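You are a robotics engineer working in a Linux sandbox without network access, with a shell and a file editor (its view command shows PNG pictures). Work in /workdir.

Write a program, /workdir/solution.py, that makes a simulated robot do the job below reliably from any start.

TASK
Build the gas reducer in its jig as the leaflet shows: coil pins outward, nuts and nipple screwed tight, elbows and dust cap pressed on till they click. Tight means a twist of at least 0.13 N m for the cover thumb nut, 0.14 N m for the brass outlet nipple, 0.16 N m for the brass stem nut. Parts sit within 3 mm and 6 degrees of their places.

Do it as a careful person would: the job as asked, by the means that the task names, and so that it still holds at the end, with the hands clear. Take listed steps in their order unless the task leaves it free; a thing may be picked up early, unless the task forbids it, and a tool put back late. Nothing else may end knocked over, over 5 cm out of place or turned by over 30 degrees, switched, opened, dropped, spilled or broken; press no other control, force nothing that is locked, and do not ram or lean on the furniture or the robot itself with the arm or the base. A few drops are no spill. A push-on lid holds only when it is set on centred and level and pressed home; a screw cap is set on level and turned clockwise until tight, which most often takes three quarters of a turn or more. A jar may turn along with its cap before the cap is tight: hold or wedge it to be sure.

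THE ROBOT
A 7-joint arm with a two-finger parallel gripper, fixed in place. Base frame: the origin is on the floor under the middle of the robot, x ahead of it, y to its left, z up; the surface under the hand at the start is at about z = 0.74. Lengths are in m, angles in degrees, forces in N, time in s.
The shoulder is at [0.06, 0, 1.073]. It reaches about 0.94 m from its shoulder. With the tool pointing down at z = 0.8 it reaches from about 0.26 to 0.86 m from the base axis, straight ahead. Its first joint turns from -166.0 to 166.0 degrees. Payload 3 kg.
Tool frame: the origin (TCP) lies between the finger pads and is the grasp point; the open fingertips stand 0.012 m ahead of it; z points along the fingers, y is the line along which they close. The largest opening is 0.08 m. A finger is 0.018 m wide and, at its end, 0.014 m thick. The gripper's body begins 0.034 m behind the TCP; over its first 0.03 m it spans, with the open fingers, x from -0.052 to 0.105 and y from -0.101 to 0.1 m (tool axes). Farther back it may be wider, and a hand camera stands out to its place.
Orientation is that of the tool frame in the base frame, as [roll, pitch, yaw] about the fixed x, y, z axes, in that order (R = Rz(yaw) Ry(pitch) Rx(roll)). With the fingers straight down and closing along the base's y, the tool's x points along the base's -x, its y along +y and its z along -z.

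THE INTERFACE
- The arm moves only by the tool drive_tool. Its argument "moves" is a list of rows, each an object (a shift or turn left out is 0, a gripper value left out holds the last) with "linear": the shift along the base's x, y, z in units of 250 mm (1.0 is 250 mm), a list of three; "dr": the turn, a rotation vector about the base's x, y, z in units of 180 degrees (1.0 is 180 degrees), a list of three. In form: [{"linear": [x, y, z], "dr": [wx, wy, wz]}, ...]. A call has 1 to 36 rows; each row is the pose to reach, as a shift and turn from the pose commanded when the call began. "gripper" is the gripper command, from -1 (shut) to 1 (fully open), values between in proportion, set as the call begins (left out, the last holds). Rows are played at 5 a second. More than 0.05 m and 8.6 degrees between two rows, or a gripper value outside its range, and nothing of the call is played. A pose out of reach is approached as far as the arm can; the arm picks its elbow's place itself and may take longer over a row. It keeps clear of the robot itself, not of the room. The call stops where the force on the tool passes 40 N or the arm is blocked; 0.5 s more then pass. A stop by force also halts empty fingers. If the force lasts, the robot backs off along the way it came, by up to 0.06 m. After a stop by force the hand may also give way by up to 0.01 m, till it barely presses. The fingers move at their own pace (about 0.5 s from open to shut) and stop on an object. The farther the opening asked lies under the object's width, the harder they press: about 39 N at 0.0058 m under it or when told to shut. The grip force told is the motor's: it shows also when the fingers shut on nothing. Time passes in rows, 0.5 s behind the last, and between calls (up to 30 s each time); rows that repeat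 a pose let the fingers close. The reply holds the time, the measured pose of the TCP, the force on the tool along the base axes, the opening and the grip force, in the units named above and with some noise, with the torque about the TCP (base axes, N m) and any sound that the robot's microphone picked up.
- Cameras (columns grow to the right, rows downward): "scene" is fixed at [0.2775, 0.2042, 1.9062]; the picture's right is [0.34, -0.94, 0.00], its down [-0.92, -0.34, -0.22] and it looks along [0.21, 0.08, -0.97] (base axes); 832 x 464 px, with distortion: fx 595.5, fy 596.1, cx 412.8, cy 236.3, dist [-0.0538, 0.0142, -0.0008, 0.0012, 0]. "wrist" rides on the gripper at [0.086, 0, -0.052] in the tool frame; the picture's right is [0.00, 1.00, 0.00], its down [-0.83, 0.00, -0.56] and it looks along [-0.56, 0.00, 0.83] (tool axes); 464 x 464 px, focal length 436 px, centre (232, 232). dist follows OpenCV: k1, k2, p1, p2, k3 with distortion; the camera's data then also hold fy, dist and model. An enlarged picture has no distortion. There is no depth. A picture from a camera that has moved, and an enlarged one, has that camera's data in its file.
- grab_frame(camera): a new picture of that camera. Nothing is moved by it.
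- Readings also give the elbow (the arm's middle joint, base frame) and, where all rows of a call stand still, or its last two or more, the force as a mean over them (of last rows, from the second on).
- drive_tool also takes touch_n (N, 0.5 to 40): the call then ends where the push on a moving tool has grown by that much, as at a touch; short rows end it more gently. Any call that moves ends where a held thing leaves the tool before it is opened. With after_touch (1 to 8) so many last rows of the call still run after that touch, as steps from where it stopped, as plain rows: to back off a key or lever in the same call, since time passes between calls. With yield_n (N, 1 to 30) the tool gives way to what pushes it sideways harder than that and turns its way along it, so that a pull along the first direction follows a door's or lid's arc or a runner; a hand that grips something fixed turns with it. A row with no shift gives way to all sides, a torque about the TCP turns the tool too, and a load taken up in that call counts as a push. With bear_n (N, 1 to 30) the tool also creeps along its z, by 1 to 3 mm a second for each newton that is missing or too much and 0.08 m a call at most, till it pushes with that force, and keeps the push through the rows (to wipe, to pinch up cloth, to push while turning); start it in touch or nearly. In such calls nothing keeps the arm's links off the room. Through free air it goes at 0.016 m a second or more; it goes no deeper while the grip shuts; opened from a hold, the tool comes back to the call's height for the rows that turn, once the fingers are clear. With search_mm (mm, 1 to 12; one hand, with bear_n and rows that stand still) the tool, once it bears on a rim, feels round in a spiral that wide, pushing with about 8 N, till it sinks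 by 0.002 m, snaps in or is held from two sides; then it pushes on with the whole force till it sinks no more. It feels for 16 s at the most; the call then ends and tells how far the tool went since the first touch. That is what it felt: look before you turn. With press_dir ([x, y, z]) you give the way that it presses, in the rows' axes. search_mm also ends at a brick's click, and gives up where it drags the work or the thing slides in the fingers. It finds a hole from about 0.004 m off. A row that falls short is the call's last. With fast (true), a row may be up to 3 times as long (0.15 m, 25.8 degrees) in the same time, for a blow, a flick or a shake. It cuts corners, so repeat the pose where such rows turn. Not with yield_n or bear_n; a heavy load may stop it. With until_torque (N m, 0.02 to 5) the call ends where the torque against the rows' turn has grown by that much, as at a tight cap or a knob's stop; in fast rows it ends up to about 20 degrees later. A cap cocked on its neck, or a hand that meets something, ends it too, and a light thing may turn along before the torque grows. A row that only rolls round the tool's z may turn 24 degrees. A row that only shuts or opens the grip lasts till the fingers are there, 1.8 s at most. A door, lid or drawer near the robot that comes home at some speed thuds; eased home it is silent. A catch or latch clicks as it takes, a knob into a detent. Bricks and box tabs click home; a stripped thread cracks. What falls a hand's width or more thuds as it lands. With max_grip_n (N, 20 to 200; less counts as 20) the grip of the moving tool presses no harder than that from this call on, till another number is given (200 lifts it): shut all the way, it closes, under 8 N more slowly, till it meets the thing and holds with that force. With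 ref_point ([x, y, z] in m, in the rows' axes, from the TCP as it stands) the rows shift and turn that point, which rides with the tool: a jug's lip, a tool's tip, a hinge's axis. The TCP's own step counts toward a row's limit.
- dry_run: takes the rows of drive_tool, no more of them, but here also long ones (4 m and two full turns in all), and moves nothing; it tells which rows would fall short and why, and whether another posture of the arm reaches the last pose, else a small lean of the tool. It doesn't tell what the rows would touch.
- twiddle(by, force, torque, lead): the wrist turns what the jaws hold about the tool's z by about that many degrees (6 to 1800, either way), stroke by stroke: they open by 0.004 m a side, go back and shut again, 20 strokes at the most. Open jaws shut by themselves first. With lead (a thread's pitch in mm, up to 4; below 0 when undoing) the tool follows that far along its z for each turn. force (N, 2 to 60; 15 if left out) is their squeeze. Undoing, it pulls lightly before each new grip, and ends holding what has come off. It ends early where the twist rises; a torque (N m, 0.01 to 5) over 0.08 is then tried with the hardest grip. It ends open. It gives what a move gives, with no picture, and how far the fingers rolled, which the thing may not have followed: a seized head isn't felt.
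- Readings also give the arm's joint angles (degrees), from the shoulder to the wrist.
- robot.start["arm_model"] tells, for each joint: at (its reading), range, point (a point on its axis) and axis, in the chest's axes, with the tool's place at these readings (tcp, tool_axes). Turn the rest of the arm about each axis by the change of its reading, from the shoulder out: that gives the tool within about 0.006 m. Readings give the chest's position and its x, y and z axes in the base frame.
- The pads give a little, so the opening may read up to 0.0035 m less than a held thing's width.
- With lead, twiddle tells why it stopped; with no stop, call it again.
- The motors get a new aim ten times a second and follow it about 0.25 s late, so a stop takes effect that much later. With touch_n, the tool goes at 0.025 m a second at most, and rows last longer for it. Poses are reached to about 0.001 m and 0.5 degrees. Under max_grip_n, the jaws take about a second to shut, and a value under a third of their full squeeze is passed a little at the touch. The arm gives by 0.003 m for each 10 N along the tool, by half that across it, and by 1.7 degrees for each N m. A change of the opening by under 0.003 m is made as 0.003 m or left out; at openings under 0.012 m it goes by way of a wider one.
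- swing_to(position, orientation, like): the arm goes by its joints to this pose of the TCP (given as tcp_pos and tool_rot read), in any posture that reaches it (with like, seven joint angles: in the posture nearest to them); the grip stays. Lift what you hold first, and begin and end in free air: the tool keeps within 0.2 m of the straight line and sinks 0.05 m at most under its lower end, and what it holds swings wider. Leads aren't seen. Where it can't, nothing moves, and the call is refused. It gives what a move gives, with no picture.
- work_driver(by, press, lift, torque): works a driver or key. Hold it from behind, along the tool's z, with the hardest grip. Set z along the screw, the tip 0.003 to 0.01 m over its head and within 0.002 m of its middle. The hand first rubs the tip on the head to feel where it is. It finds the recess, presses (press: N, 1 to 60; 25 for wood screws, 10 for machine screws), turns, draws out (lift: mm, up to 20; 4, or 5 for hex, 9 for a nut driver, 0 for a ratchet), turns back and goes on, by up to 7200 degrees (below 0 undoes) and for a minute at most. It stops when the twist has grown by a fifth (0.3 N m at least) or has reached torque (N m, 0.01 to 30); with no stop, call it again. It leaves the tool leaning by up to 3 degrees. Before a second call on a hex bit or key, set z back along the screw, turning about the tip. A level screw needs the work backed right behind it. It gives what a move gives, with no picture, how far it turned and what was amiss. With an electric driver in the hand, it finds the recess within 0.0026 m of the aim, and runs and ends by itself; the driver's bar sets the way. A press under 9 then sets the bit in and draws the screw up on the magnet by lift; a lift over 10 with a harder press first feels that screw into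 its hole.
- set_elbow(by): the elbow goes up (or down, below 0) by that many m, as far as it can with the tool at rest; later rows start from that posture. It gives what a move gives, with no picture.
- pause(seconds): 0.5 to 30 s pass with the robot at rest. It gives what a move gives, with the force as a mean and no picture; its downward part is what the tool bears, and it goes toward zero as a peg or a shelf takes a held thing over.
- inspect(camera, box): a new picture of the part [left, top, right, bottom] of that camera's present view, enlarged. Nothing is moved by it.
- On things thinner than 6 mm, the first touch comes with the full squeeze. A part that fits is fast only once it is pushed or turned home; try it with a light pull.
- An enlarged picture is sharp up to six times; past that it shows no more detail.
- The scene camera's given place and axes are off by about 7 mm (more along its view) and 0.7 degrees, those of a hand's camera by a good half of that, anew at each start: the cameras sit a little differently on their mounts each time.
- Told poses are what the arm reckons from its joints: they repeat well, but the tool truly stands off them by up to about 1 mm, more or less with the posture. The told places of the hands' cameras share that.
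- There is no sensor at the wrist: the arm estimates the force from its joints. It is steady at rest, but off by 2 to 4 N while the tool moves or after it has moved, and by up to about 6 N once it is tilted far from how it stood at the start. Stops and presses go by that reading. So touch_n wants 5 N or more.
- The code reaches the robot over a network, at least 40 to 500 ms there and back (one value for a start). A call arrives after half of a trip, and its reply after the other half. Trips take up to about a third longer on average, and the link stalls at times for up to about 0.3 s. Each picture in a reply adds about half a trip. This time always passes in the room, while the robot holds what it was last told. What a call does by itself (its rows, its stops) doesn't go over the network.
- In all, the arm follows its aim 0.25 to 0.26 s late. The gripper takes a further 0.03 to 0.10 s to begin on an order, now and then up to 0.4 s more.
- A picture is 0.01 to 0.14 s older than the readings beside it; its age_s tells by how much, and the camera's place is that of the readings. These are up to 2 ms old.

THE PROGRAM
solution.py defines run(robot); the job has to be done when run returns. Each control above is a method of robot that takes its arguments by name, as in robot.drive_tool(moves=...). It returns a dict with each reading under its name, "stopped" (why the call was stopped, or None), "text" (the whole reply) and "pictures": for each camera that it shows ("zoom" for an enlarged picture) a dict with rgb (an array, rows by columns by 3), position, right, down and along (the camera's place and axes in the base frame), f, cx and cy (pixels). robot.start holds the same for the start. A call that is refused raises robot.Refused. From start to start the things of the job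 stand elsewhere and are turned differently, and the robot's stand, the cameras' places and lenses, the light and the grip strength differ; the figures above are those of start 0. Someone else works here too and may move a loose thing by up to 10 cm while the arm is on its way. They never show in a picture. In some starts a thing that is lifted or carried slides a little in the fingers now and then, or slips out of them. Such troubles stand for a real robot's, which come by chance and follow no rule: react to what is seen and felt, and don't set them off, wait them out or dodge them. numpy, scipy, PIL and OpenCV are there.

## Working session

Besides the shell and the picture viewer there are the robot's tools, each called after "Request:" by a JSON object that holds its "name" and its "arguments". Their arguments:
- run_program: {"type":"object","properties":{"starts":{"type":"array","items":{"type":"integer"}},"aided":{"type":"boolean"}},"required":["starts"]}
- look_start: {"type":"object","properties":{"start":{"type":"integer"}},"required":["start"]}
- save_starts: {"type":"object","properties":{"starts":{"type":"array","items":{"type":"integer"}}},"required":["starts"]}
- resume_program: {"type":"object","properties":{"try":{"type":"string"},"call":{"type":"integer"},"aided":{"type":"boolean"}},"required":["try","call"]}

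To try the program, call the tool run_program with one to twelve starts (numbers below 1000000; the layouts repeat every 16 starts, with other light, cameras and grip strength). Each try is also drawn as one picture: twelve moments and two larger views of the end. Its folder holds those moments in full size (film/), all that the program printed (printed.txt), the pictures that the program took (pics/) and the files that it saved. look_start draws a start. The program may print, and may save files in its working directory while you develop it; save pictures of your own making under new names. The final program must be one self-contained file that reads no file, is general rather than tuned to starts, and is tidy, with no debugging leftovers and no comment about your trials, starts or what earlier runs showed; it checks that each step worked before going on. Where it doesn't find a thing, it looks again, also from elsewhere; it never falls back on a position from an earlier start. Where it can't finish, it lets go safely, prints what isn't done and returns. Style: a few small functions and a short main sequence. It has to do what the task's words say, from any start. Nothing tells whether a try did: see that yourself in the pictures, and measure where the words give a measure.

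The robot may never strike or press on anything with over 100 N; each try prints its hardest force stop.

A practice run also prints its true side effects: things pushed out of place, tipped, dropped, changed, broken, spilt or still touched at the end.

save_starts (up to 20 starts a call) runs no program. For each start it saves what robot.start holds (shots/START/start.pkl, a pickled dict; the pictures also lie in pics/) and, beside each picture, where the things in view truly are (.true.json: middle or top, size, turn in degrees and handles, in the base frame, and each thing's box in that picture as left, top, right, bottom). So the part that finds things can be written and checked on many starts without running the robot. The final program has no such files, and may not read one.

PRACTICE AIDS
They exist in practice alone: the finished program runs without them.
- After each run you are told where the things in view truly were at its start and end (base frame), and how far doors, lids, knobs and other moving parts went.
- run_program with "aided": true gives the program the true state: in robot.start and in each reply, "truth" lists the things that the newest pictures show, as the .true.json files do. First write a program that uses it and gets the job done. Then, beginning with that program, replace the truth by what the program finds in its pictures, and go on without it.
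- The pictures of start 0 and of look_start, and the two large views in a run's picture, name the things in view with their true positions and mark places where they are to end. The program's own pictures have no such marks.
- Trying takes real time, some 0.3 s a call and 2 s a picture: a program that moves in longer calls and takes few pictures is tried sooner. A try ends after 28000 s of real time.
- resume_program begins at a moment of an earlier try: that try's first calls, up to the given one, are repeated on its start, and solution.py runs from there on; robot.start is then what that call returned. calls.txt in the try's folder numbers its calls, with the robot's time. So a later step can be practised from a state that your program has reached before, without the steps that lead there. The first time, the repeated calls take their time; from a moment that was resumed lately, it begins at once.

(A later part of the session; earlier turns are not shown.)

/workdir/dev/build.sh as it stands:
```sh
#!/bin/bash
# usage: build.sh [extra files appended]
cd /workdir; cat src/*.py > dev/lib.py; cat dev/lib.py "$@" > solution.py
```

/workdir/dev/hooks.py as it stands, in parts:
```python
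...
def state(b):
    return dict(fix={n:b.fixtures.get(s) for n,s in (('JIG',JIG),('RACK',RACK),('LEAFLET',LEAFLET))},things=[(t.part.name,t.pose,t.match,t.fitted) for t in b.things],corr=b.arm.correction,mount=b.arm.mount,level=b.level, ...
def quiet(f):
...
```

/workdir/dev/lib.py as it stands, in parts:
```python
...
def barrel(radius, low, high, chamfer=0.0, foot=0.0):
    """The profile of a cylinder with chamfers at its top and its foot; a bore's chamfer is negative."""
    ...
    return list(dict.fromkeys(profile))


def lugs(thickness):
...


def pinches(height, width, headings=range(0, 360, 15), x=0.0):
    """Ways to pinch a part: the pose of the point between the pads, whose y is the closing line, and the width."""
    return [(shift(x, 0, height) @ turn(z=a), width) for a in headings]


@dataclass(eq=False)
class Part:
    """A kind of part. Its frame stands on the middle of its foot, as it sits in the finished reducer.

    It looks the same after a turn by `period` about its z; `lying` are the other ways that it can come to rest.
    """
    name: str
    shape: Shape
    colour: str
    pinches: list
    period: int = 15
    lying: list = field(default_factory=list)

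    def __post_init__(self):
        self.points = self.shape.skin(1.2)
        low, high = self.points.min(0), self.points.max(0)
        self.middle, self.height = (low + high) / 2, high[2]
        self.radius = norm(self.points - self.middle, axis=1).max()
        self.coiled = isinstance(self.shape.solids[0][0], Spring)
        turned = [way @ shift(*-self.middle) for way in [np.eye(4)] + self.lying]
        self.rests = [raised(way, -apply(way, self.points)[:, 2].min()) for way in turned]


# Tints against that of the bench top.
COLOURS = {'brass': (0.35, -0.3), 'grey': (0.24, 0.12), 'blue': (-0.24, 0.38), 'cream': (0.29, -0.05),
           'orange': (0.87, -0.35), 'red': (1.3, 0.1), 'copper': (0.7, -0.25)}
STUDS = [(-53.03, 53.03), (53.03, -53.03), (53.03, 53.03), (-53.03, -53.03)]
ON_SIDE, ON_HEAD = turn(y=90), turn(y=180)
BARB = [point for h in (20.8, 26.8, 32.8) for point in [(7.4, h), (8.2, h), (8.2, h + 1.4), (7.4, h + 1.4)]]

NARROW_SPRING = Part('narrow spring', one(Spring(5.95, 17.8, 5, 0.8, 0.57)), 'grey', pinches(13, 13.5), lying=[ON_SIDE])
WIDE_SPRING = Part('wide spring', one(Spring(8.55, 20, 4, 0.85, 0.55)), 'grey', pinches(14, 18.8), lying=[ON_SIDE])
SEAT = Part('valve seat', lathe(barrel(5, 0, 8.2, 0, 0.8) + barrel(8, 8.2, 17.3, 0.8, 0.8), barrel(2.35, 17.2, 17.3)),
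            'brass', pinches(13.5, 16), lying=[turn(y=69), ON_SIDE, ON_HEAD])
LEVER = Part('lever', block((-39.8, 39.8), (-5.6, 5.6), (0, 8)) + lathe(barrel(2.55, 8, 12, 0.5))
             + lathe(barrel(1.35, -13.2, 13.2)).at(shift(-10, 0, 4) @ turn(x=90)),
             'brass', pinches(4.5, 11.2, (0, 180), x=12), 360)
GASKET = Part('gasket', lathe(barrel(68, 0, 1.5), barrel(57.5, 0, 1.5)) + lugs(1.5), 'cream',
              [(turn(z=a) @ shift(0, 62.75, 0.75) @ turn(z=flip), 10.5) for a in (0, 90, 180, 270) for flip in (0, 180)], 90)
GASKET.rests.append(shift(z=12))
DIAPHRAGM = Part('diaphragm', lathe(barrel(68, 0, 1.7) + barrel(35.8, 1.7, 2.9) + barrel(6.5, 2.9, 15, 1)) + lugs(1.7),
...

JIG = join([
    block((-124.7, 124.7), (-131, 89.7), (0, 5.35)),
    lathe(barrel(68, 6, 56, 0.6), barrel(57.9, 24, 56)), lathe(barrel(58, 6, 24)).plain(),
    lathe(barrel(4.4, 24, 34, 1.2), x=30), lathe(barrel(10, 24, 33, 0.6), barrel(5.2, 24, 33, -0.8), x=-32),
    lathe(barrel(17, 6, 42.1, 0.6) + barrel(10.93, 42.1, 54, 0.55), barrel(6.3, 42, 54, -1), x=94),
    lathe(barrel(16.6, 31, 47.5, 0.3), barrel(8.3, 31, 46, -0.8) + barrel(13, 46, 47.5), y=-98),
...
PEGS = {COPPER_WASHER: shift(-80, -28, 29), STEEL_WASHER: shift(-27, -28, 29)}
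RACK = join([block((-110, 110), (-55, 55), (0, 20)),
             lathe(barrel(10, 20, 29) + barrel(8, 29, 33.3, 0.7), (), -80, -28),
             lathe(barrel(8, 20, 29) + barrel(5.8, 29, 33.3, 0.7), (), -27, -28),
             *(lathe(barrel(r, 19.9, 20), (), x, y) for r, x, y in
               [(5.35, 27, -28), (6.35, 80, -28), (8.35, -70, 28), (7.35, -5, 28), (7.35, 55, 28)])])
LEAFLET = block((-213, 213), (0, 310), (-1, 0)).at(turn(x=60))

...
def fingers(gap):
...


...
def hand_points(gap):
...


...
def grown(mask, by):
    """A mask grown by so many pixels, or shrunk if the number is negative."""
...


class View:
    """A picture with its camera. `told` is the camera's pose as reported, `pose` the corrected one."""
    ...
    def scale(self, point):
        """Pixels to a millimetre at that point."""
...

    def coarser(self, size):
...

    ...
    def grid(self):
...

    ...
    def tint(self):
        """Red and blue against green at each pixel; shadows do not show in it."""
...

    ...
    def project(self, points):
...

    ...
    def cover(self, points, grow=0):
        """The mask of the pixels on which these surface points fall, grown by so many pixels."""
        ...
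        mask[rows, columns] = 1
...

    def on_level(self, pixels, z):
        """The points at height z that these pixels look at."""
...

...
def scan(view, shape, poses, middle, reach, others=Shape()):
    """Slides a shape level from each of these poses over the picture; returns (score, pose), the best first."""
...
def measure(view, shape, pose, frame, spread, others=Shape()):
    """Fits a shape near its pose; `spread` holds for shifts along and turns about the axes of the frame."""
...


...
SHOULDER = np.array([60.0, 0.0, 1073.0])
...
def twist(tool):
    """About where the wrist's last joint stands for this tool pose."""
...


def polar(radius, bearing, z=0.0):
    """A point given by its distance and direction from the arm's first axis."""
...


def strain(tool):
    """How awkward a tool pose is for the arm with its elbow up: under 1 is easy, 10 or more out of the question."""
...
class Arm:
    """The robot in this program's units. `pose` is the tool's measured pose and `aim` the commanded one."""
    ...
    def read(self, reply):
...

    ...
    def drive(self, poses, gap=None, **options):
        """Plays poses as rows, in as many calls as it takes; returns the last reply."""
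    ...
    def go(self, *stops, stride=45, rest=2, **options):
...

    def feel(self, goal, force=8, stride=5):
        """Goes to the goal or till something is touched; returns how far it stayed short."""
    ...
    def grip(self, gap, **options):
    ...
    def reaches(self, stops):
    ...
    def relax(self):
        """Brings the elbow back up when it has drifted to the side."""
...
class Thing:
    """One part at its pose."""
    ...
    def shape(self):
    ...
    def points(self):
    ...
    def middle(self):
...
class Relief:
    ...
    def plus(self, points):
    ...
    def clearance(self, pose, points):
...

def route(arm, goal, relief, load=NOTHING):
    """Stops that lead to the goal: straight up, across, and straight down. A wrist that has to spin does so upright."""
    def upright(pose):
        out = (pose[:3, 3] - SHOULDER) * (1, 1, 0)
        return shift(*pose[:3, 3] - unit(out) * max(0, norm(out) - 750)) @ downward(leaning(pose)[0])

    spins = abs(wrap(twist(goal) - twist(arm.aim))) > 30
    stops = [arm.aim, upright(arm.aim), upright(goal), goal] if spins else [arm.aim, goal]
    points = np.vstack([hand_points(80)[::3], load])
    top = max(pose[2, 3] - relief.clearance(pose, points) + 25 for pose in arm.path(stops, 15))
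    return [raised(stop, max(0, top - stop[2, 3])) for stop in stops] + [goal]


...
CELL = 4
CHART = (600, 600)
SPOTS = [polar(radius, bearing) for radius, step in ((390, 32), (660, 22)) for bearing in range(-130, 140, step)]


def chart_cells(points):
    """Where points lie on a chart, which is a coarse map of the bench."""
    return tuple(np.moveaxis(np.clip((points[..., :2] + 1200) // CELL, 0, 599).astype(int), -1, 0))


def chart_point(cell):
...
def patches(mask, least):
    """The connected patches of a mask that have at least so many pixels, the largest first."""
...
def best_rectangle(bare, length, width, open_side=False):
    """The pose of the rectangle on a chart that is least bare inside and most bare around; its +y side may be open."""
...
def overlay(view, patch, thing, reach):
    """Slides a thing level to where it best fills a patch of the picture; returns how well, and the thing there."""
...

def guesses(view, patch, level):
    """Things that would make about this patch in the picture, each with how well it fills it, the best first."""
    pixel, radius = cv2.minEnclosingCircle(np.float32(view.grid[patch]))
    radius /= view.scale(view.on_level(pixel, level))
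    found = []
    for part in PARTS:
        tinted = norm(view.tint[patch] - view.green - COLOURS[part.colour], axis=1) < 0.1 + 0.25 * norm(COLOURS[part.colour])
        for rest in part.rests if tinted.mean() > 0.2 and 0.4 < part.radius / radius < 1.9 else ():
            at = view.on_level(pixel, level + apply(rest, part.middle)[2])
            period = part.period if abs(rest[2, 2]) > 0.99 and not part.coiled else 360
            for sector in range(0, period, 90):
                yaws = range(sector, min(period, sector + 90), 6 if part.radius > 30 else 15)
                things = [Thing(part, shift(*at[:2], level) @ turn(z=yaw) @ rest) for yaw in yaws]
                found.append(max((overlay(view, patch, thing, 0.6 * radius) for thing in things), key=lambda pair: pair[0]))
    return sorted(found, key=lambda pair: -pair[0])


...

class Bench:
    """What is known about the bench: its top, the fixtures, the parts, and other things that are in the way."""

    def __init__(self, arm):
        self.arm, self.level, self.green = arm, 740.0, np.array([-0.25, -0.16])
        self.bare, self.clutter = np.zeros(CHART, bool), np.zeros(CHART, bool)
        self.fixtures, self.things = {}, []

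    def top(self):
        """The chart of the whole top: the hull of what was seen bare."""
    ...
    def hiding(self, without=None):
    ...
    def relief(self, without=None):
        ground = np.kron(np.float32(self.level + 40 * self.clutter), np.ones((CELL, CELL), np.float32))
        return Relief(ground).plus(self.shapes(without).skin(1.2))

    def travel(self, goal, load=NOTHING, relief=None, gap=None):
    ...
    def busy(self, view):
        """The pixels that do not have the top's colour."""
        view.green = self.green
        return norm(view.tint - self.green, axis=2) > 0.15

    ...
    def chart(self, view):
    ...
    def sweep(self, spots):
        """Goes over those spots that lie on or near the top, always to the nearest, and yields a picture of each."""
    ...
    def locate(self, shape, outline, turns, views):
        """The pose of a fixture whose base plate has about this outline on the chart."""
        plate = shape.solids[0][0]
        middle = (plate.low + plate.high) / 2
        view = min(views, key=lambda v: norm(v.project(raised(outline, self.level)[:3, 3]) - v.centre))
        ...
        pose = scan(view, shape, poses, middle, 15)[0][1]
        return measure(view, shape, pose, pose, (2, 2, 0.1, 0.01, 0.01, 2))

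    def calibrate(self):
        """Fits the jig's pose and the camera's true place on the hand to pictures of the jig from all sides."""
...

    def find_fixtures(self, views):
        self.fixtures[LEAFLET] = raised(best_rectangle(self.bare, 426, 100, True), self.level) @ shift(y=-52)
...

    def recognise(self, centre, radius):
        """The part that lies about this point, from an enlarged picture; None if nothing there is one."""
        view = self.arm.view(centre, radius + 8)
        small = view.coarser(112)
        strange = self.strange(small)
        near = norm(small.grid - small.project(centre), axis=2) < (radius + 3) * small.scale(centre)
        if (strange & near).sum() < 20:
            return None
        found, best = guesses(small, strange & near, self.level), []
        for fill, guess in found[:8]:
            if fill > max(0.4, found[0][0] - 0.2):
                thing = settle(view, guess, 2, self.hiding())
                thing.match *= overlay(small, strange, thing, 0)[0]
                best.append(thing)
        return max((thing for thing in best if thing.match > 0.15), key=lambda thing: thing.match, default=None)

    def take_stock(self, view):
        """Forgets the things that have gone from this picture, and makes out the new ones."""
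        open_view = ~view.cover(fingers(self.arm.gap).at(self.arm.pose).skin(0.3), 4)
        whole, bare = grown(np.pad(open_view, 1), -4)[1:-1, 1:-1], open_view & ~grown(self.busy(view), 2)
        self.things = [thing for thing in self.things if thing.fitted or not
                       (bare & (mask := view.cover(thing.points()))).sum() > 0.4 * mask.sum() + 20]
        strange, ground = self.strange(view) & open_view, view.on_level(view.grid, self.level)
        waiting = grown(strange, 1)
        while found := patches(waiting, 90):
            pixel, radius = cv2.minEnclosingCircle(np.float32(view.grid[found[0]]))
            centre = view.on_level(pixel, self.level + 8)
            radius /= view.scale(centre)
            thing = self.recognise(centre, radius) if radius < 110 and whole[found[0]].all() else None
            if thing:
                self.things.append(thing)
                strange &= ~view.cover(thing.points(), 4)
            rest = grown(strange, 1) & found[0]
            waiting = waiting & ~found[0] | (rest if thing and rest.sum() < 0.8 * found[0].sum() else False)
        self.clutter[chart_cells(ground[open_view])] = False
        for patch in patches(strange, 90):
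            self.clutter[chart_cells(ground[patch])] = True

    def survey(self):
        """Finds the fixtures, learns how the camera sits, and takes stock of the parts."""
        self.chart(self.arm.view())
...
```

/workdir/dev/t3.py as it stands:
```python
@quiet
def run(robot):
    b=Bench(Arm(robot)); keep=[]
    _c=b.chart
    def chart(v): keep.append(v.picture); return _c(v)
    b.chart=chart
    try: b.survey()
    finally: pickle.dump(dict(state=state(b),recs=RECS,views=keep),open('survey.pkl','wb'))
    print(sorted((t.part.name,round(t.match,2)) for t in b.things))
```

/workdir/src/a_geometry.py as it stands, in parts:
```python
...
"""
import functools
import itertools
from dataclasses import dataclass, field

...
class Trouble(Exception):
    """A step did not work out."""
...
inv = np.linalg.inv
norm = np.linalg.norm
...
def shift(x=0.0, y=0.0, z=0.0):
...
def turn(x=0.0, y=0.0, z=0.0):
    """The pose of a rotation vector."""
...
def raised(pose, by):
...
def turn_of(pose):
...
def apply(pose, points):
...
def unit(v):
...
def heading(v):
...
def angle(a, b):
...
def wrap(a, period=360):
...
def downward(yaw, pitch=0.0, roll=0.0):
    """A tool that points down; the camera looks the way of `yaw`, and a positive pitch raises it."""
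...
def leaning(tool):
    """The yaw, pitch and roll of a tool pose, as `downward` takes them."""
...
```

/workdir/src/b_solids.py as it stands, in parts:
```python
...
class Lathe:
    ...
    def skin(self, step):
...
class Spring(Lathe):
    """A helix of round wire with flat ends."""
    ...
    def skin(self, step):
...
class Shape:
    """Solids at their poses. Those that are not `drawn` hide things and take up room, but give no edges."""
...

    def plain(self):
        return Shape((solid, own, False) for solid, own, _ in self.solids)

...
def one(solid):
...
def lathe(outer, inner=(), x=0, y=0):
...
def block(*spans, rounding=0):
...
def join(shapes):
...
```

```bash
cd /workdir && python - <<'E'
p='src/c_parts.py'; s=open(p).read()
a=s.index('def pinches('); b=s.index('JIG = join([')
s=s[:a]+'''def pinch(width, x=0.0, y=0.0, z=0.0, line=(0, 1, 0)):
    """A way to hold a part: its width there, the point between the pads, and the line along which they close."""
    return width, np.array([x, y, z]), unit(np.array(line, float))


@dataclass(eq=False)
class Part:
    """A kind of part. Its frame stands on the middle of its foot, as it sits in the finished reducer.

    It serves the same after a turn by `period` about its z. `lying` are the other ways in which it comes to rest,
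    and `holes` the places in the rack that hold it upright.
    """
    name: str
    shape: Shape
    colour: tuple
    pinches: list
    period: int = 1
    lying: list = field(default_factory=list)
    holes: list = field(default_factory=list)

    def __post_init__(self):
        self.points = self.shape.skin(1.2)
        low, high = self.points.min(0), self.points.max(0)
        self.middle, self.height = (low + high) / 2, high[2]
        self.radius = norm(self.points - self.middle, axis=1).max()
        self.coiled = isinstance(self.shape.solids[0][0], Spring)
        turned = [way @ shift(*-self.middle) for way in [np.eye(4)] + self.lying]
        self.rests = [raised(way, -apply(way, self.points)[:, 2].min()) for way in turned]

    def variants(self, pose):
        return [pose @ turn(z=a) for a in range(0, 360, max(self.period, 15))]

    def like(self, pose, other):
        """The variant of a pose that is turned most like the other one."""
        return pose @ turn(z=self.period * round(heading((inv(pose) @ other)[:3, 0]) / self.period))


# Tints of the parts against that of the bench top.
BRASS, GREY, BLUE, CREAM = (0.4, -0.38), (0.25, 0.11), (-0.23, 0.38), (0.27, -0.03)
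ORANGE, RED, COPPER = (0.87, -0.35), (1.0, 0.12), (0.7, -0.25)
STUDS = [(-53.03, 53.03), (53.03, -53.03), (53.03, 53.03), (-53.03, -53.03)]
ON_SIDE, ON_HEAD, ENDWISE = turn(y=90), turn(y=180), (0, 0, 1)
DIAGONALS = [(1, 1, 0), (1, 1.7, 0), (1.7, 1, 0)]
BARB = [point for h in (20.8, 26.8, 32.8) for point in [(7.4, h), (8.2, h), (8.2, h + 1.4), (7.4, h + 1.4)]]

NARROW_SPRING = Part('narrow spring', one(Spring(5.95, 17.8, 5, 0.8, 0.57)), GREY, [pinch(13.5, z=13)], lying=[ON_SIDE])
WIDE_SPRING = Part('wide spring', one(Spring(8.55, 20, 4, 0.85, 0.55)), GREY, [pinch(18.8, z=14)], lying=[ON_SIDE])
SEAT = Part('valve seat', lathe(barrel(5, 0, 8.2, 0, 0.8) + barrel(8, 8.2, 17.3, 0.8, 0.8), barrel(2.35, 17.2, 17.3)),
            BRASS, [pinch(16, z=13.5)], lying=[turn(y=69), ON_SIDE, ON_HEAD])
LEVER = Part('lever', block((-39.8, 39.8), (-5.6, 5.6), (0, 8)) + lathe(barrel(2.55, 8, 12, 0.5))
             + lathe(barrel(1.35, -13.2, 13.2)).at(shift(-10, 0, 4) @ turn(x=90)), BRASS, [pinch(11.2, 12, 0, 4.5)], 360)
GASKET = Part('gasket', lathe(barrel(68, 0, 1.5), barrel(57.5, 0, 1.5)) + lugs(1.5), CREAM, [pinch(10.5, 0, 62.75, 0.75)], 90)
GASKET.rests.append(shift(z=12))
DIAPHRAGM = Part('diaphragm', lathe(barrel(68, 0, 1.7) + barrel(35.8, 1.7, 2.9) + barrel(6.5, 2.9, 15, 1)) + lugs(1.7),
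                 ORANGE, [pinch(13, z=10, line=line) for line in DIAGONALS], 90)
COVER = Part('cover', lathe(barrel(68, 0, 3.3) + [(60, 3.3)]) + lathe([(60, 3.3), (42, 12), (16, 15.6)]).plain()
             + lathe(barrel(16, 15.6, 27.6, 1.2) + barrel(11.1, 27.6, 28)) + lugs(3.3),
             GREY, [pinch(32, z=22.5, line=line) for line in DIAGONALS], 90)
THUMB_NUT = Part('thumb nut', lathe(barrel(7.2, 0, 5) + barrel(10, 5, 16, 0.6, 0.6), barrel(3.3, 0, 16)),
                 GREY, [pinch(20, z=11)], lying=[ON_SIDE, ON_HEAD])
STRAINER = Part('strainer', lathe(barrel(6, 0, 30, 1.1, 1.1)), BRASS, [pinch(12, z=25), pinch(30, z=15, line=ENDWISE)],
                lying=[ON_SIDE], holes=[shift(80, -28, 12)])
COPPER_WASHER = Part('copper washer', lathe(barrel(12.5, 0, 1.8, 0.4, 0.4), barrel(8.54, 0, 1.8)), COPPER, [pinch(25, z=0.9)])
STEEL_WASHER = Part('steel washer', lathe(barrel(12, 0, 1.8, 0.4, 0.4), barrel(6.33, 0, 1.8)), GREY, [pinch(24, z=0.9)])
CAP = Part('dust cap', lathe(barrel(14.5, 0, 21, 0.7) + barrel(14.5, 21, 23.5, 0.7, 0.7), barrel(11.2, 0, 18)),
           RED, [pinch(29, z=16)], lying=[ON_SIDE, ON_HEAD])
NIPPLE = Part('nipple', lathe(barrel(7.85, 0, 11.4, 0, 0.8) + barrel(10.2, 11.4, 19.9) + barrel(7.95, 19.9, 54)
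                              + [(8.7, 57), (8.7, 59.5), (7.8, 61.5)], barrel(5.7, 0, 61.5)),
              BRASS, [pinch(15.9, z=42), pinch(61.5, z=30.7, line=ENDWISE)], lying=[turn(y=92)], holes=[shift(-70, 28, 8.6)])
ELBOW = Part('elbow', lathe(barrel(7, 0, 4.5, 0, 0.8) + barrel(7, 6.4, 12) + barrel(11, 12, 42, 2, 2))
             + lathe([(7.4, 8)] + BARB + barrel(7.4, 35, 36, 1), barrel(5.4, 15, 36)).at(shift(z=30) @ turn(y=90)),
             GREY, [pinch(22, z=34), pinch(47, 12.5, 0, 30, (1, 0, 0)), pinch(42, z=21, line=ENDWISE)], 360,
             [turn(y=4) @ turn(x=90), turn(y=4) @ turn(x=-90)], [shift(55, 28, 8), shift(-5, 28, 8)])
COIL = Part('coil', block((-20, 20), (-18, 18), (0, 38.9), rounding=3.8) + lathe(barrel(11.5, 38.9, 39), barrel(6.1, 38.9, 39))
            + join(block((-31, -20), span, (28, 28.8)) for span in ((-11, -5), (5, 11))), BLUE, [pinch(36, z=30)], 360)
STEM_NUT = Part('stem nut', lathe(barrel(8.2, 0, 5) + barrel(12, 5, 16, 0.6, 0.6), barrel(4.3, 0, 16)),
                BRASS, [pinch(24, z=11)], lying=[ON_SIDE, ON_HEAD])
PARTS = [NARROW_SPRING, WIDE_SPRING, SEAT, LEVER, GASKET, DIAPHRAGM, COVER, THUMB_NUT, STRAINER, COPPER_WASHER,
         STEEL_WASHER, CAP, NIPPLE, ELBOW, COIL, STEM_NUT]

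'''+s[b:]
s=s.replace("LEAFLET = ","RACK_FLATS = [shift(x, y, 20) for x, y in ((-38, 36), (25, 36), (54, -36), (92, 20))]\nGASKET_REST = join(block((-72, 72), span, (0, 12)) for span in ((-35, -25), (25, 35))) + block((-8, 8), (-25, 25), (0, 5))\nLEAFLET = ")
open(p,'w').write(s)

p='src/f_bench.py'; s=open(p).read()
a=s.index('@dataclass\nclass Carry'); b=s.index('def route(')
s=s[:a]+'''@dataclass
class Carry:
    """A way to move a thing: the tool's pose for taking it, its pose and width in the fingers, and where it goes."""
    tool: np.ndarray
    held: np.ndarray
    width: float
    target: np.ndarray


def opening(width):
    return int(min(width + 7, 80))


def grasps(thing, relief):
    """The ways to take a thing with the hand clear of everything: (effort, tool, held, width, point between the pads)."""
    part, relief = thing.part, relief.plus(thing.points())
    for pose, (width, point, line), side in itertools.product(part.variants(thing.pose), part.pinches, (1, -1)):
        line, point = side * pose[:3, :3] @ line, apply(pose, point)
        for pitch in (0, 12, -12, 24, -24, 36, -36, 44, 50) if abs(line[2]) < 0.14 else ():
            tool = shift(*point) @ downward(heading(line) - 90, 0, np.degrees(np.arcsin(line[2]))) @ turn(y=pitch) @ shift(z=-3)
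            if (effort := strain(tool) + abs(pitch) / 20) < 12:
                tool = raised(tool, max(0, 1 - relief.clearance(tool, hand_points(opening(width)))))
                if on_pads(apply(inv(tool), point)):
                    yield effort, tool, inv(tool) @ pose, width, apply(inv(tool), point)


def on_pads(point):
    return abs(point[0]) < 8 and point[2] < 11.5


def carries(thing, targets, relief, lean):
    """The ways to bring a thing to one of the targets with the tool leaning at most so much there, the best first."""
    queue, count, here = [], itertools.count(), relief.plus(thing.points())
    for effort, tool, held, width, point in grasps(thing, relief):
        for target, there in zip(targets, np.array(targets) @ inv(held)):
            if -there[2, 2] > np.cos(np.radians(lean)):
                spin = abs(wrap(heading(there[:3, 1]) - heading(tool[:3, 1])))
                queue.append((effort + spin / 200, next(count), Carry(tool, held, width, target), point))
    heapq.heapify(queue)
    while queue:
        effort, _, way, point = heapq.heappop(queue)
        there, hand = way.target @ inv(way.held), hand_points(opening(way.width))
        if point is None:
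            yield way
        elif (more := strain(there)) < 10:
            slip = inv(there) @ raised(there, max(0, 1 - relief.clearance(there, hand)))
            point, way = apply(inv(slip), point), Carry(way.tool @ slip, inv(slip) @ way.held, way.width, way.target)
            if on_pads(point) and here.clearance(way.tool, hand) > 0.5:
                heapq.heappush(queue, (effort + more + norm(point - (0, 0, 3)) / 4, next(count), way, None))


'''+s[b:]
open(p,'w').write(s)
p='src/a_geometry.py'; s=open(p).read()
s=s.replace("import functools\n","import functools\nimport heapq\n")
open(p,'w').write(s)

p='src/g_seeing.py'; s=open(p).read()
a=s.index('def guesses('); b=s.index('class Bench:')
s=s[:a]+'''def guesses(view, patch, green, level):
    """Things that would make about this patch in the picture, each with how well it fills it, the best first."""
    pixel, radius = cv2.minEnclosingCircle(np.float32(view.grid[patch]))
    radius /= view.scale(view.on_level(pixel, level))
    found = []
    for part in PARTS:
        tinted = norm(view.tint[patch] - green - part.colour, axis=1) < 0.1 + 0.25 * norm(part.colour)
        for rest in part.rests if tinted.mean() > 0.25 and 0.45 < part.radius / radius < 1.9 else ():
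            at = view.on_level(pixel, level + apply(rest, part.middle)[2])
            period = part.period if abs(rest[2, 2]) > 0.99 else 360
            for sector in range(0, period, 90):
                yaws = range(sector, min(period, sector + 90), 6 if part.radius > 25 else 15)
                things = [Thing(part, shift(*at[:2], level) @ turn(z=yaw) @ rest) for yaw in yaws]
                found.append(max((overlay(view, patch, thing, 0.6 * radius) for thing in things), key=lambda pair: pair[0]))
    return sorted(found, key=lambda pair: -pair[0])


def settle(view, thing, reach, others):
    """Fits a thing that rests within reach of its pose to the picture; returns it with the share of edges that match."""
    part, centre = thing.part, shift(*thing.middle())
    poses = [centre @ turn(z=a) @ inv(centre) @ thing.pose for a in (0, -5, 5)]
    if part.coiled:
        poses = [thing.pose @ turn(z=a) for a in range(0, 360, 20)]
    found = scan(view.coarser(160), part.shape, poses, part.middle, reach, others)
    pose = found[0][1] if found else thing.pose
    return Thing(part, *measure(view, part.shape, pose, shift(*apply(pose, part.middle)), (1, 1, 0.02, 0.01, 0.01, 4), others))


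'''+s[b:]
s=s.replace('''        view.green = self.green
''','')
s=s.replace("np.zeros(CHART, bool), np.zeros(CHART, bool)","np.zeros(CHART, bool), np.ones(CHART, bool)")
s=s.replace("((390, 32), (660, 22))","((390, 32), (690, 21))")
a=s.index('    def find_fixtures(')
s=s[:a]+'''    def recognise(self, centre, radius):
        """The part that lies about this point, from an enlarged picture; None if nothing there is one."""
        view = self.arm.view(centre, radius + 9)
        small, others = view.coarser(112), self.hiding().around(centre, radius + 150)
        strange = self.strange(small)
        patch = strange & (norm(small.grid - small.project(centre), axis=2) < (radius + 3) * small.scale(centre))
        found = guesses(small, patch, self.green, self.level) if patch.sum() > 20 else []
        things = [settle(view, guess, 4, others) for fill, guess in found[:7] if fill > max(0.35, found[0][0] - 0.3)]
        for thing in things:
            thing.match *= overlay(small, strange, thing, 0)[0] ** 0.5
        best = max((thing for thing in things if thing.match > 0.2), key=lambda thing: thing.match, default=None)
        if best and best.part is GASKET and best.pose[2, 3] > self.level + 6:
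            poses = [raised(best.pose, -12) @ turn(z=a) for a in range(0, 180, 3)]
            self.fixtures[GASKET_REST] = scan(small, GASKET_REST, poses, np.zeros(3), 8)[0][1]
        return best

    def take_stock(self, view):
        """Forgets the things that have gone from this picture, makes out the new ones, and charts what else is there."""
        open_view = ~view.cover(fingers(self.arm.gap).at(self.arm.pose).skin(0.3), 4)
        whole, bare = grown(np.pad(open_view, 1), -4)[1:-1, 1:-1], open_view & ~grown(self.busy(view), 3)
        self.things = [thing for thing in self.things if thing.fitted or not
                       (bare & (mask := view.cover(thing.points()))).sum() > 0.4 * mask.sum() + 20]
        strange, tried = self.strange(view) & open_view, np.zeros_like(bare)
        while found := patches(grown(strange & ~tried, 1), 90):
            pixel, radius = cv2.minEnclosingCircle(np.float32(view.grid[found[0]]))
            centre, before = view.on_level(pixel, self.level + 8), (strange & found[0]).sum()
            radius /= view.scale(centre)
            if 6 < radius < 110 and whole[found[0]].all() and (thing := self.recognise(centre, radius)):
                self.things.append(thing)
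                strange &= self.strange(view)
            if (strange & found[0]).sum() > 0.8 * before:
                tried |= found[0]
        cells = chart_cells(view.on_level(view.grid, self.level))
        for mask in [open_view] + patches(strange, 90):
            self.clutter[cells[0][mask], cells[1][mask]] = mask is not open_view

    def loose(self, part):
        return [thing for thing in self.things if thing.part is part and not thing.fitted]

    def search(self, found, near=()):
        """Looks over these places, then over all that is in doubt, then from other places, till `found` holds."""
        def doubtful():
            middles = [chart_point(np.argwhere(patch).mean(0)) for patch in patches(self.clutter & grown(self.top(), -2), 8)]
            return [point for point in middles if norm((point - SHOULDER)[:2]) < 920]

        for spots in (lambda: near, doubtful, lambda: SPOTS, doubtful, lambda: OTHER_SPOTS):
            views = self.sweep(spots())
            while not found() and (view := next(views, None)):
                self.take_stock(view)
        return found()

    def survey(self):
        """Finds the fixtures, learns how the camera sits, and takes stock of the parts."""
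        self.chart(self.arm.view())
        views = list(self.sweep(SPOTS))
        for _ in range(2):
            self.fixtures[LEAFLET] = raised(best_rectangle(self.bare, 426, 100, True), self.level) @ shift(y=-52)
            if JIG not in self.fixtures:
                self.fixtures[JIG] = self.locate(JIG, best_rectangle(self.bare, 249, 221), (0, 90, 180, 270), views)
                self.calibrate()
                self.bare[:] = False
                views = [self.chart(View(view.picture, self.arm.correction)) for view in views]
        self.fixtures[RACK] = self.locate(RACK, best_rectangle(self.bare, 220, 110), (0, 180), views)
        self.things += [Thing(part, self.fixtures[RACK] @ peg) for part, peg in PEGS.items()]
        for view in self.sweep(SPOTS):
            self.take_stock(view)
'''
s=s.replace("return measure(view, shape, pose, pose, (2, 2, 0.1, 0.01, 0.01, 2))","return measure(view, shape, pose, pose, (2, 2, 0.05, 0.01, 0.01, 2))[0]")
s=s.replace('''

def chart_cells(''','''OTHER_SPOTS = [polar(radius, bearing) for radius, step in ((300, 30), (540, 20), (840, 16)) for bearing in range(-120, 130, step)]


def chart_cells(''',1)
s=s.replace("self.level + 40 * self.clutter","self.level + 40 * (self.clutter & grown(self.top(), -1))")
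open(p,'w').write(s)

p='src/b_solids.py'; s=open(p).read()
s=s.replace('''    def plain(self):''','''    def around(self, point, reach):
        """Only the solids that come within reach of a point."""
        def distance(solid, own):
            p = apply(inv(own), point)
            return norm(p - np.clip(p, solid.low, solid.high))

        return Shape(entry for entry in self.solids if distance(*entry[:2]) < reach)

    def plain(self):''')
open(p,'w').write(s)
E
cat > src/h_work.py <<'E'


# ---------------------------------------------------------------- handling parts

@dataclass
class Step:
    """A part and its place in the jig. The fingers bring it to `stop` over that place, or to `slack` over it at the least."""
    part: Part
    place: np.ndarray
    stop: float = 0.0
    slack: float = 2.5
    press: float = 0.0
    twist: float = 0.0
    pitch: float = 1.0


def free_spots(bench, relief, count=2):
    """Places in easy reach that have the most room around them."""
    free = grown(bench.top(), -5) & (relief.heights[::CELL, ::CELL] < bench.level + 1)
    distance = norm(np.moveaxis(np.indices(CHART), 0, -1) * CELL - 1200 - SHOULDER[:2], axis=2)
    room = np.minimum(CELL * cv2.distanceTransform(np.uint8(free), cv2.DIST_L2, 3), 130) - np.maximum(abs(distance - 540) - 110, 0)
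    for _ in range(count):
        cell = np.unravel_index((room - abs(distance - 540) / 20).argmax(), CHART)
        cv2.circle(room, cell[::-1], 25, -999, -1)
        yield shift(*chart_point(cell)[:2], bench.level)


def plan(bench, thing, goal, lean):
    """The next carry for a thing, and whether it ends at the goal rather than at a place to take it from anew."""
    part, relief, rack = thing.part, bench.relief(thing), bench.fixtures[RACK]

    def turned(places, rests):
        return [pose for place in places for yaw in range(0, 360, 15) for rest in rests
                if relief.clearance(pose := place @ turn(z=yaw) @ rest, part.points) > min(place[2, 3] - rack[2, 3] - 21, -1) * (place[2, 3] > rack[2, 3] + 1) - 1]

    def first(ways):
        return next((way for way in itertools.islice(ways, 8) if bench.arm.reaches([way.tool, way.target @ inv(way.held)])), None)

    def leading(ways, targets, lean):
        leads = functools.cache(lambda key: next(carries(Thing(part, np.frombuffer(key).reshape(4, 4)), targets, relief, lean), None))
        return (way for way in itertools.islice(ways, 40) if leads(way.target.tobytes()))

    if way := first(carries(thing, part.variants(goal), relief, lean)):
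        return way, True
    spots, upright = list(free_spots(bench, relief)), thing.pose[2, 2] > 0.9
    stands = turned([rack @ hole for hole in part.holes], [np.eye(4)])
    if upright and part is not ELBOW or not part.holes:
        stands = turned(spots if upright else spots + [rack @ flat for flat in RACK_FLATS], part.rests[:1])
    way = first(leading(carries(thing, stands, relief, 56), part.variants(goal), lean))
    way = way or first(leading(carries(thing, turned(spots, part.rests[1:]), relief, 56), stands, 56))
    if not way:
        raise Trouble(f'the hand cannot get at the {part.name}')
    return way, False


def hover(bench, tool, part):
    """Brings the open hand to where the camera sees the part that the tool would hold at this pose."""
    relief, pose = bench.relief(), tool @ shift(z=-30 - part.radius)
    bench.travel(raised(pose, max(0, 10 - relief.clearance(pose, hand_points(80)))), relief=relief, gap=80)


def pick(bench, thing, way):
    """Looks closely at a thing and takes it; returns its pose in the fingers."""
    arm, part = bench.arm, thing.part
    hover(bench, way.tool, part)
    seen = settle(arm.view(thing.middle(), part.radius + 10), thing, 6, bench.hiding(thing).around(thing.middle(), 200))
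    if seen.match < 0.22:
        raise Trouble(f'the {part.name} is not where it was')
    thing.pose = seen.pose
    tool = part.like(thing.pose, way.tool @ way.held) @ inv(way.held)
    arm.go(raised(tool, max(part.radius, 20)), gap=opening(way.width), rest=0)
    if arm.feel(tool) > 2:
        raise Trouble(f'the fingers met something on the way to the {part.name}')
    held = inv(arm.pose) @ thing.pose
    arm.grip(0)
    if not -5 < arm.gap - way.width < 2:
        raise Trouble(f'the fingers missed the {part.name}')
    return held


def in_fingers(arm, part, held):
    """How a part lies in the fingers now, from a close picture."""
    pose, others = arm.pose @ held, fingers(arm.gap).at(arm.pose)
    view = arm.view(apply(pose, part.middle), part.radius + 8)
    poses = [arm.pose @ shift(z=sunk) @ turn(y=tipped) @ held for sunk in (0, 3, 6) for tipped in (0, -7, 7)]
    found = scan(view.coarser(200), part.shape, poses, part.middle, 3, others)
    fits = [measure(view, part.shape, start, arm.pose, (1, 1, 0.5, 1, 2, 1), others) for start in [pose] + [p for _, p in found[:2]]]
    pose, match = max(fits, key=lambda pair: pair[1] + 0.03 * (pair is fits[0]))
    if match < 0.2:
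        raise Trouble(f'the {part.name} does not lie in the fingers as it should')
    return inv(arm.pose) @ pose


def bring(bench, thing, held, way, slack):
    """Carries the held thing over its target and lowers it till it touches, or is there; returns its pose in the fingers."""
    arm, part, relief = bench.arm, thing.part, bench.relief(thing)
    body = np.vstack([part.points * (k, k, 1) for k in (1, 0.6, 0.1)])
    above = 7 - relief.clearance(way.target, body)
    bench.travel(raised(way.target @ inv(way.held), above), apply(held, body), relief)
    held = in_fingers(arm, part, held)
    tool = part.like(way.target, arm.pose @ held) @ inv(held)
    arm.go(raised(tool, above - 4))
    arm.feel(raised(tool, -1.5), stride=3)
    if (arm.pose - tool)[2, 3] > slack:
        arm.drive([arm.aim] * 3, bear_n=8, search_mm=3, press_dir=[0, 0, -1])
        arm.feel(raised(arm.pose, -1.5 - (arm.pose - tool)[2, 3]), stride=3)
    thing.pose = arm.pose @ held
    if (arm.pose - tool)[2, 3] > slack:
        raise Trouble(f'the {part.name} does not go in')
    return held


def let_go(bench, thing, width):
    """Opens the fingers, lifts them clear and looks where the thing is; returns that pose and the share of edges that match."""
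    arm, part = bench.arm, thing.part
    arm.grip(opening(width))
    tool = arm.aim
    arm.go(raised(tool, part.radius + 10), rest=0)
    hover(bench, tool, part)
    view = arm.view(thing.middle(), part.radius + 8)
    return measure(view, part.shape, thing.pose, shift(*thing.middle()), (1.5, 1.5, 1.5, 3, 3, 3), bench.hiding(thing).around(thing.middle(), 200))


def press_home(arm, step):
    if 'snap' not in arm.drive([arm.aim] * 12, bear_n=step.press)['text']:
        print('no click')


def screw_tight(arm, step):
    for _ in range(6):
        reply = arm.read(arm.robot.twiddle(by=1800, force=15, torque=step.twist, lead=step.pitch))
        if 'tight' in reply['text'] or 'twist' in reply['text']:
            return


def fit_part(bench, step):
    part, goal = step.part, bench.fixtures[JIG] @ step.place
    for _ in range(4):
        if not bench.search(lambda: bench.loose(part)):
            raise Trouble(f'no {part.name} is to be found')
        thing = max(bench.loose(part), key=lambda thing: thing.match)
        way, final = plan(bench, thing, raised(goal, step.stop), 3 if step.press or step.twist else 25)
        held = pick(bench, thing, way)
        held = bring(bench, thing, held, way, step.slack - step.stop if final else 3)
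        if final:
            if step.press:
                press_home(bench.arm, step)
            if step.twist:
                screw_tight(bench.arm, step)
            thing.pose, thing.fitted = part.like(goal, thing.pose), True
        pose, match = let_go(bench, thing, way.width)
        print('  RESULT', part.name, final, (pose - thing.pose)[:3, 3], turn_of(pose @ inv(thing.pose)), round(match, 2))
        bench.arm.relax()
        if final:
            return


STEPS = [Step(NARROW_SPRING, shift(30, 0, 24)), Step(SEAT, shift(-32, 0, 24.8)), Step(LEVER, shift(z=42)),
         Step(GASKET, shift(z=56), 4.5, 12), Step(DIAPHRAGM, shift(z=57.5)), Step(WIDE_SPRING, shift(z=60.4)),
         Step(COVER, shift(z=59.2)), *(Step(THUMB_NUT, shift(x, y, 62.5), 6.5, 9, twist=0.2) for x, y in STUDS),
         Step(STRAINER, shift(94, 0, 24), 12, 20), Step(COPPER_WASHER, shift(0, -98, 46), 3, 6),
         Step(CAP, shift(94, 0, 42.2), press=25), Step(NIPPLE, shift(0, -98, 36.4), 8, 12, twist=0.22),
         *(Step(ELBOW, shift(x, -98, 34) @ turn(z=-90), 2, 9, press=25) for x in (-46, 46)),
         Step(COIL, shift(-102, 0, 46)), Step(STEEL_WASHER, shift(-102, 0, 85), 3, 6),
         Step(STEM_NUT, shift(-102, 0, 86.8), 6, 9, twist=0.25)]
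E
cat >> dev/tools.py <<'E'
class FakeArm:
    gap=80
def load_bench(S,arm=None):
    if arm is None:
        arm=Arm.__new__(Arm); arm.pose=arm.aim=S['pose']; arm.joints=S['joints']; arm.gap=80; arm.mount=S['mount']; arm.reaches=lambda s:True
    arm.correction=S['corr']; b=Bench(arm); b.level,b.green,b.bare,b.clutter=S['level'],S['green'],S['bare'],S['clutter']
    b.fixtures={globals()[n]:p for n,p in S['fix'].items() if p is not None}
    b.things=[Thing(next(p for p in PARTS if p.name==n),*r) for n,*r in S['things']]
    return b
E
sed -i "s/('LEAFLET',LEAFLET))/('LEAFLET',LEAFLET),('GASKET_REST',GASKET_REST))/" dev/hooks.py
cat > dev/rec.py <<'E'
# replay recognitions offline: rec.py run_dir...
import sys,pickle,time; sys.path.insert(0,'/workdir/dev')
from tools import *
import lib
for path in sys.argv[1:]:
    d=pickle.load(open(path+'/survey.pkl','rb')); b=load_bench(d['state']); out=[]
    for n,r in enumerate(d['recs']):
        b.things=[Thing(next(p for p in PARTS if p.name==k),p) for k,p in r['things']]; b.arm.pose=r['pose']; b.green=r['green']
        b.arm.view=lambda c,rad:View(r['pic'],b.arm.correction)
        log=[]; _s=lib.settle
        def st(*a): t=_s(*a); log.append((t,t.match)); return t
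        lib.settle=st; t0=time.time(); t=b.recognise(r['centre'],r['radius']); lib.settle=_s
        log.sort(key=lambda p:-p[0].match)
        print(n,round(r['radius']),round(time.time()-t0,1),' | '.join(f"{x.part.name} {angle(x.pose[:3,2],(0,0,1)):.0f} {x.match:.2f} ({m:.2f})" for x,m in log[:3]))
E
bash dev/build.sh dev/hooks.py dev/t3.py; python dev/rec.py runs/015_start5
```

```text
0 29 2.0 elbow 90 0.29 (0.32) | elbow 0 0.17 (0.21) | elbow 90 0.16 (0.19)
1 11 1.3 narrow spring 0 0.32 (0.34) | narrow spring 90 0.25 (0.29) | narrow spring 90 0.22 (0.26)
2 87 1.5 gasket 0 0.53 (0.57) | gasket 0 0.18 (0.21) | cover 0 0.13 (0.18)
3 55 0.0 
4 50 0.0 
5 34 1.1 nipple 92 0.39 (0.39) | nipple 92 0.28 (0.30) | strainer 90 0.15 (0.18)
6 20 0.0 
7 20 0.0 
8 12 0.8 thumb nut 0 0.47 (0.53) | thumb nut 180 0.27 (0.29) | thumb nut 90 0.17 (0.19)
9 9 0.0 
10 9 0.0 
11 9 0.0 
12 9 0.0 
13 84 0.5 diaphragm 0 0.70 (0.72)
14 10 0.0 
15 9 0.0 
16 84 0.6 cover 0 0.57 (0.59) | gasket 0 0.29 (0.34)
17 48 0.0 
18 10 0.0 
19 9 0.0 
20 42 0.7 lever 0 0.56 (0.57) | lever 0 0.45 (0.48) | nipple 92 0.17 (0.19)
21 22 0.4 dust cap 0 0.49 (0.57) | dust cap 180 0.26 (0.30) | dust cap 90 0.17 (0.19)
22 12 0.8 thumb nut 0 0.54 (0.64) | thumb nut 180 0.26 (0.31) | thumb nut 90 0.15 (0.18)
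23 29 2.0 elbow 90 0.29 (0.32) | elbow 90 0.17 (0.21) | elbow 0 0.16 (0.19)
24 13 0.6 thumb nut 0 0.46 (0.53) | thumb nut 180 0.23 (0.27) | thumb nut 90 0.14 (0.17)
25 14 0.7 wide spring 0 0.40 (0.44) | thumb nut 0 0.25 (0.29) | thumb nut 180 0.23 (0.26)
26 12 0.6 valve seat 0 0.65 (0.66) | valve seat 69 0.26 (0.27) | valve seat 90 0.18 (0.21)
27 34 0.8 coil 0 0.75 (0.78) | coil 0 0.53 (0.59) | coil 0 0.33 (0.38)
28 15 0.4 stem nut 0 0.71 (0.72) | stem nut 180 0.30 (0.30) | stem nut 90 0.24 (0.25)
29 12 0.6 strainer 0 0.57 (0.58) | valve seat 90 0.28 (0.31) | valve seat 90 0.28 (0.32)
30 5 0.0 
31 8 0.1 
```

```bash
cd /workdir && python - <<'E'
p='src/h_work.py'; s=open(p).read()
s=s.replace(''' > min(place[2, 3] - rack[2, 3] - 21, -1) * (place[2, 3] > rack[2, 3] + 1) - 1]''',''' > -13]''')
open(p,'w').write(s)
E
cat > dev/plan.py <<'E'
# plan all steps offline on surveyed states: plan.py run_dir...
import sys,pickle,time; sys.path.insert(0,'/workdir/dev')
from tools import *
np.set_printoptions(precision=0,suppress=True,linewidth=200)
V='-v' in sys.argv
for path in [a for a in sys.argv[1:] if a!='-v']:
    d=pickle.load(open(path+'/survey.pkl','rb')); b=load_bench(d['state']); out=[]; T=time.time()
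    b.things=[t for t in b.things if t.match>.25]
    for step in STEPS:
        part,goal=step.part,b.fixtures[JIG]@step.place; txt=''
        for k in range(4):
            if not b.loose(part): txt+=' MISSING'; break
            thing=max(b.loose(part),key=lambda t:t.match); t0=time.time()
            try: way,final=plan(b,thing,raised(goal,step.stop),3 if step.press or step.twist else 25)
            except Trouble as e: txt+=f' FAIL r={norm((thing.middle()-SHOULDER)[:2]):.0f} tilt {angle(thing.pose[:3,2],(0,0,1)):.0f}'; thing.pose,thing.fitted=goal,True; break
            there=way.target@inv(way.held)
            if V: print(part.name,final,'r',round(norm((thing.middle()-SHOULDER)[:2])),'twist',round(wrap(twist(way.tool))),round(wrap(twist(there))),'pitch',leaning(way.tool)[1:],leaning(there)[1:],'held',way.held[:3,3],'w',way.width,'strain %.1f %.1f'%(strain(way.tool),strain(there)),'t %.1f'%(time.time()-t0))
            thing.pose=way.target
            if final: thing.pose,thing.fitted=goal,True; txt+=' g%d'%leaning(there)[1] if abs(leaning(there)[1])>3 else ''; break
            txt+=' s%d/%d'%(leaning(way.tool)[1],leaning(there)[1])
        else: txt+=' LOOP'
        if txt: out.append(part.name+txt)
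    print(path,round(time.time()-T),'s:','; '.join(out))
E
bash dev/build.sh dev/hooks.py dev/t3.py; python dev/plan.py -v runs/015_start5
```

```text
narrow spring True r 705 twist -39 -94 pitch [-0. -0.] [0. 0.] held [ 0. -0. 16.] w 13.5 strain 0.0 0.0 t 0.4
valve seat True r 784 twist -20 -72 pitch [-12.   0.] [-12.  -0.] held [ 4.  0. 21.] w 16 strain 0.0 0.0 t 0.5
lever True r 405 twist -3 88 pitch [24.  0.] [24. -0.] held [ 5. -0. 20.] w 11.2 strain 0.0 0.3 t 0.1
gasket True r 450 twist -63 -91 pitch [-0.  0.] [0. 0.] held [ 0. 63.  4.] w 10.5 strain 0.0 0.0 t 0.1
diaphragm True r 668 twist -21 -46 pitch [-0. -0.] [ 0. -0.] held [ 0.  0. 17.] w 13 strain 0.0 0.0 t 0.2
wide spring True r 752 twist -59 -46 pitch [-0. -0.] [ 0. -0.] held [-0. -0. 17.] w 18.8 strain 0.1 0.0 t 0.3
cover True r 683 twist 1 -60 pitch [-0. -0.] [ 0. -0.] held [-0.  0. 29.] w 32 strain 0.0 0.0 t 0.2
thumb nut True r 367 twist -36 -26 pitch [-0. -0.] [ 0. -0.] held [ 0.  0. 14.] w 20 strain 0.0 0.0 t 0.3
thumb nut True r 562 twist -18 8 pitch [ 0. -0.] [-0. -0.] held [ 0. -0. 14.] w 20 strain 0.0 0.0 t 0.3
strainer True r 653 twist -96 -70 pitch [0. 0.] [ 0. -0.] held [-0.  0. 32.] w 12 strain 0.0 0.0 t 0.7
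copper washer True r 588 twist -51 -31 pitch [-0. -0.] [ 0. -0.] held [-0.  0. 12.] w 25 strain 0.0 0.0 t 1.2
dust cap True r 416 twist -92 -70 pitch [0. 0.] [ 0. -0.] held [-0.  0. 19.] w 29 strain 0.0 0.0 t 0.3
nipple False r 390 twist -80 -51 pitch [-0. -0.] [-0.  0.] held [-42.   0.   3.] w 15.9 strain 0.0 0.0 t 0.8
nipple False r 592 twist 129 -80 pitch [50.  0.] [-42.  -0.] held [24.  0. 37.] w 15.9 strain 4.5 0.2 t 0.7
nipple True r 644 twist -50 -31 pitch [-0. -0.] [ 0. -0.] held [ 0.  0. 45.] w 15.9 strain 0.0 0.0 t 0.3
elbow False r 721 twist -30 -52 pitch [-0.  4.] [0. 4.] held [-30.  12.   6.] w 47 strain 0.0 0.0 t 0.5
elbow False r 633 twist 132 -90 pitch [44. -6.] [-46.  -0.] held [ 17. -12.  29.] w 47 strain 3.5 0.1 t 0.2
elbow True r 683 twist -89 -85 pitch [-0. -0.] [0. 0.] held [  0. -13.  33.] w 47 strain 0.0 0.0 t 0.1
elbow False r 724 twist -30 -52 pitch [-0.  4.] [0. 4.] held [-30.  12.   6.] w 47 strain 0.0 0.0 t 0.4
elbow False r 633 twist 132 -90 pitch [44. -6.] [-46.  -0.] held [ 17. -12.  29.] w 47 strain 3.5 0.1 t 0.2
elbow True r 683 twist -89 -97 pitch [-0. -0.] [0. 0.] held [ -0. -13.  34.] w 47 strain 0.0 0.0 t 0.1
coil True r 505 twist 29 -80 pitch [ 0. -0.] [0. 0.] held [-0. -0. 33.] w 36 strain 0.0 0.0 t 0.1
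steel washer True r 608 twist -40 -5 pitch [-0. -0.] [ 0. -0.] held [-0.  0. 11.] w 24 strain 0.0 0.0 t 1.2
stem nut True r 710 twist -78 -20 pitch [-0.  0.] [ 0. -0.] held [-0.  0. 14.] w 24 strain 0.0 0.0 t 0.3
runs/015_start5 10 s: valve seat g-11; lever g23; thumb nut MISSING; thumb nut MISSING; nipple s0/0 s49/-41; elbow s0/0 s43/-45; elbow s0/0 s43/-45
```

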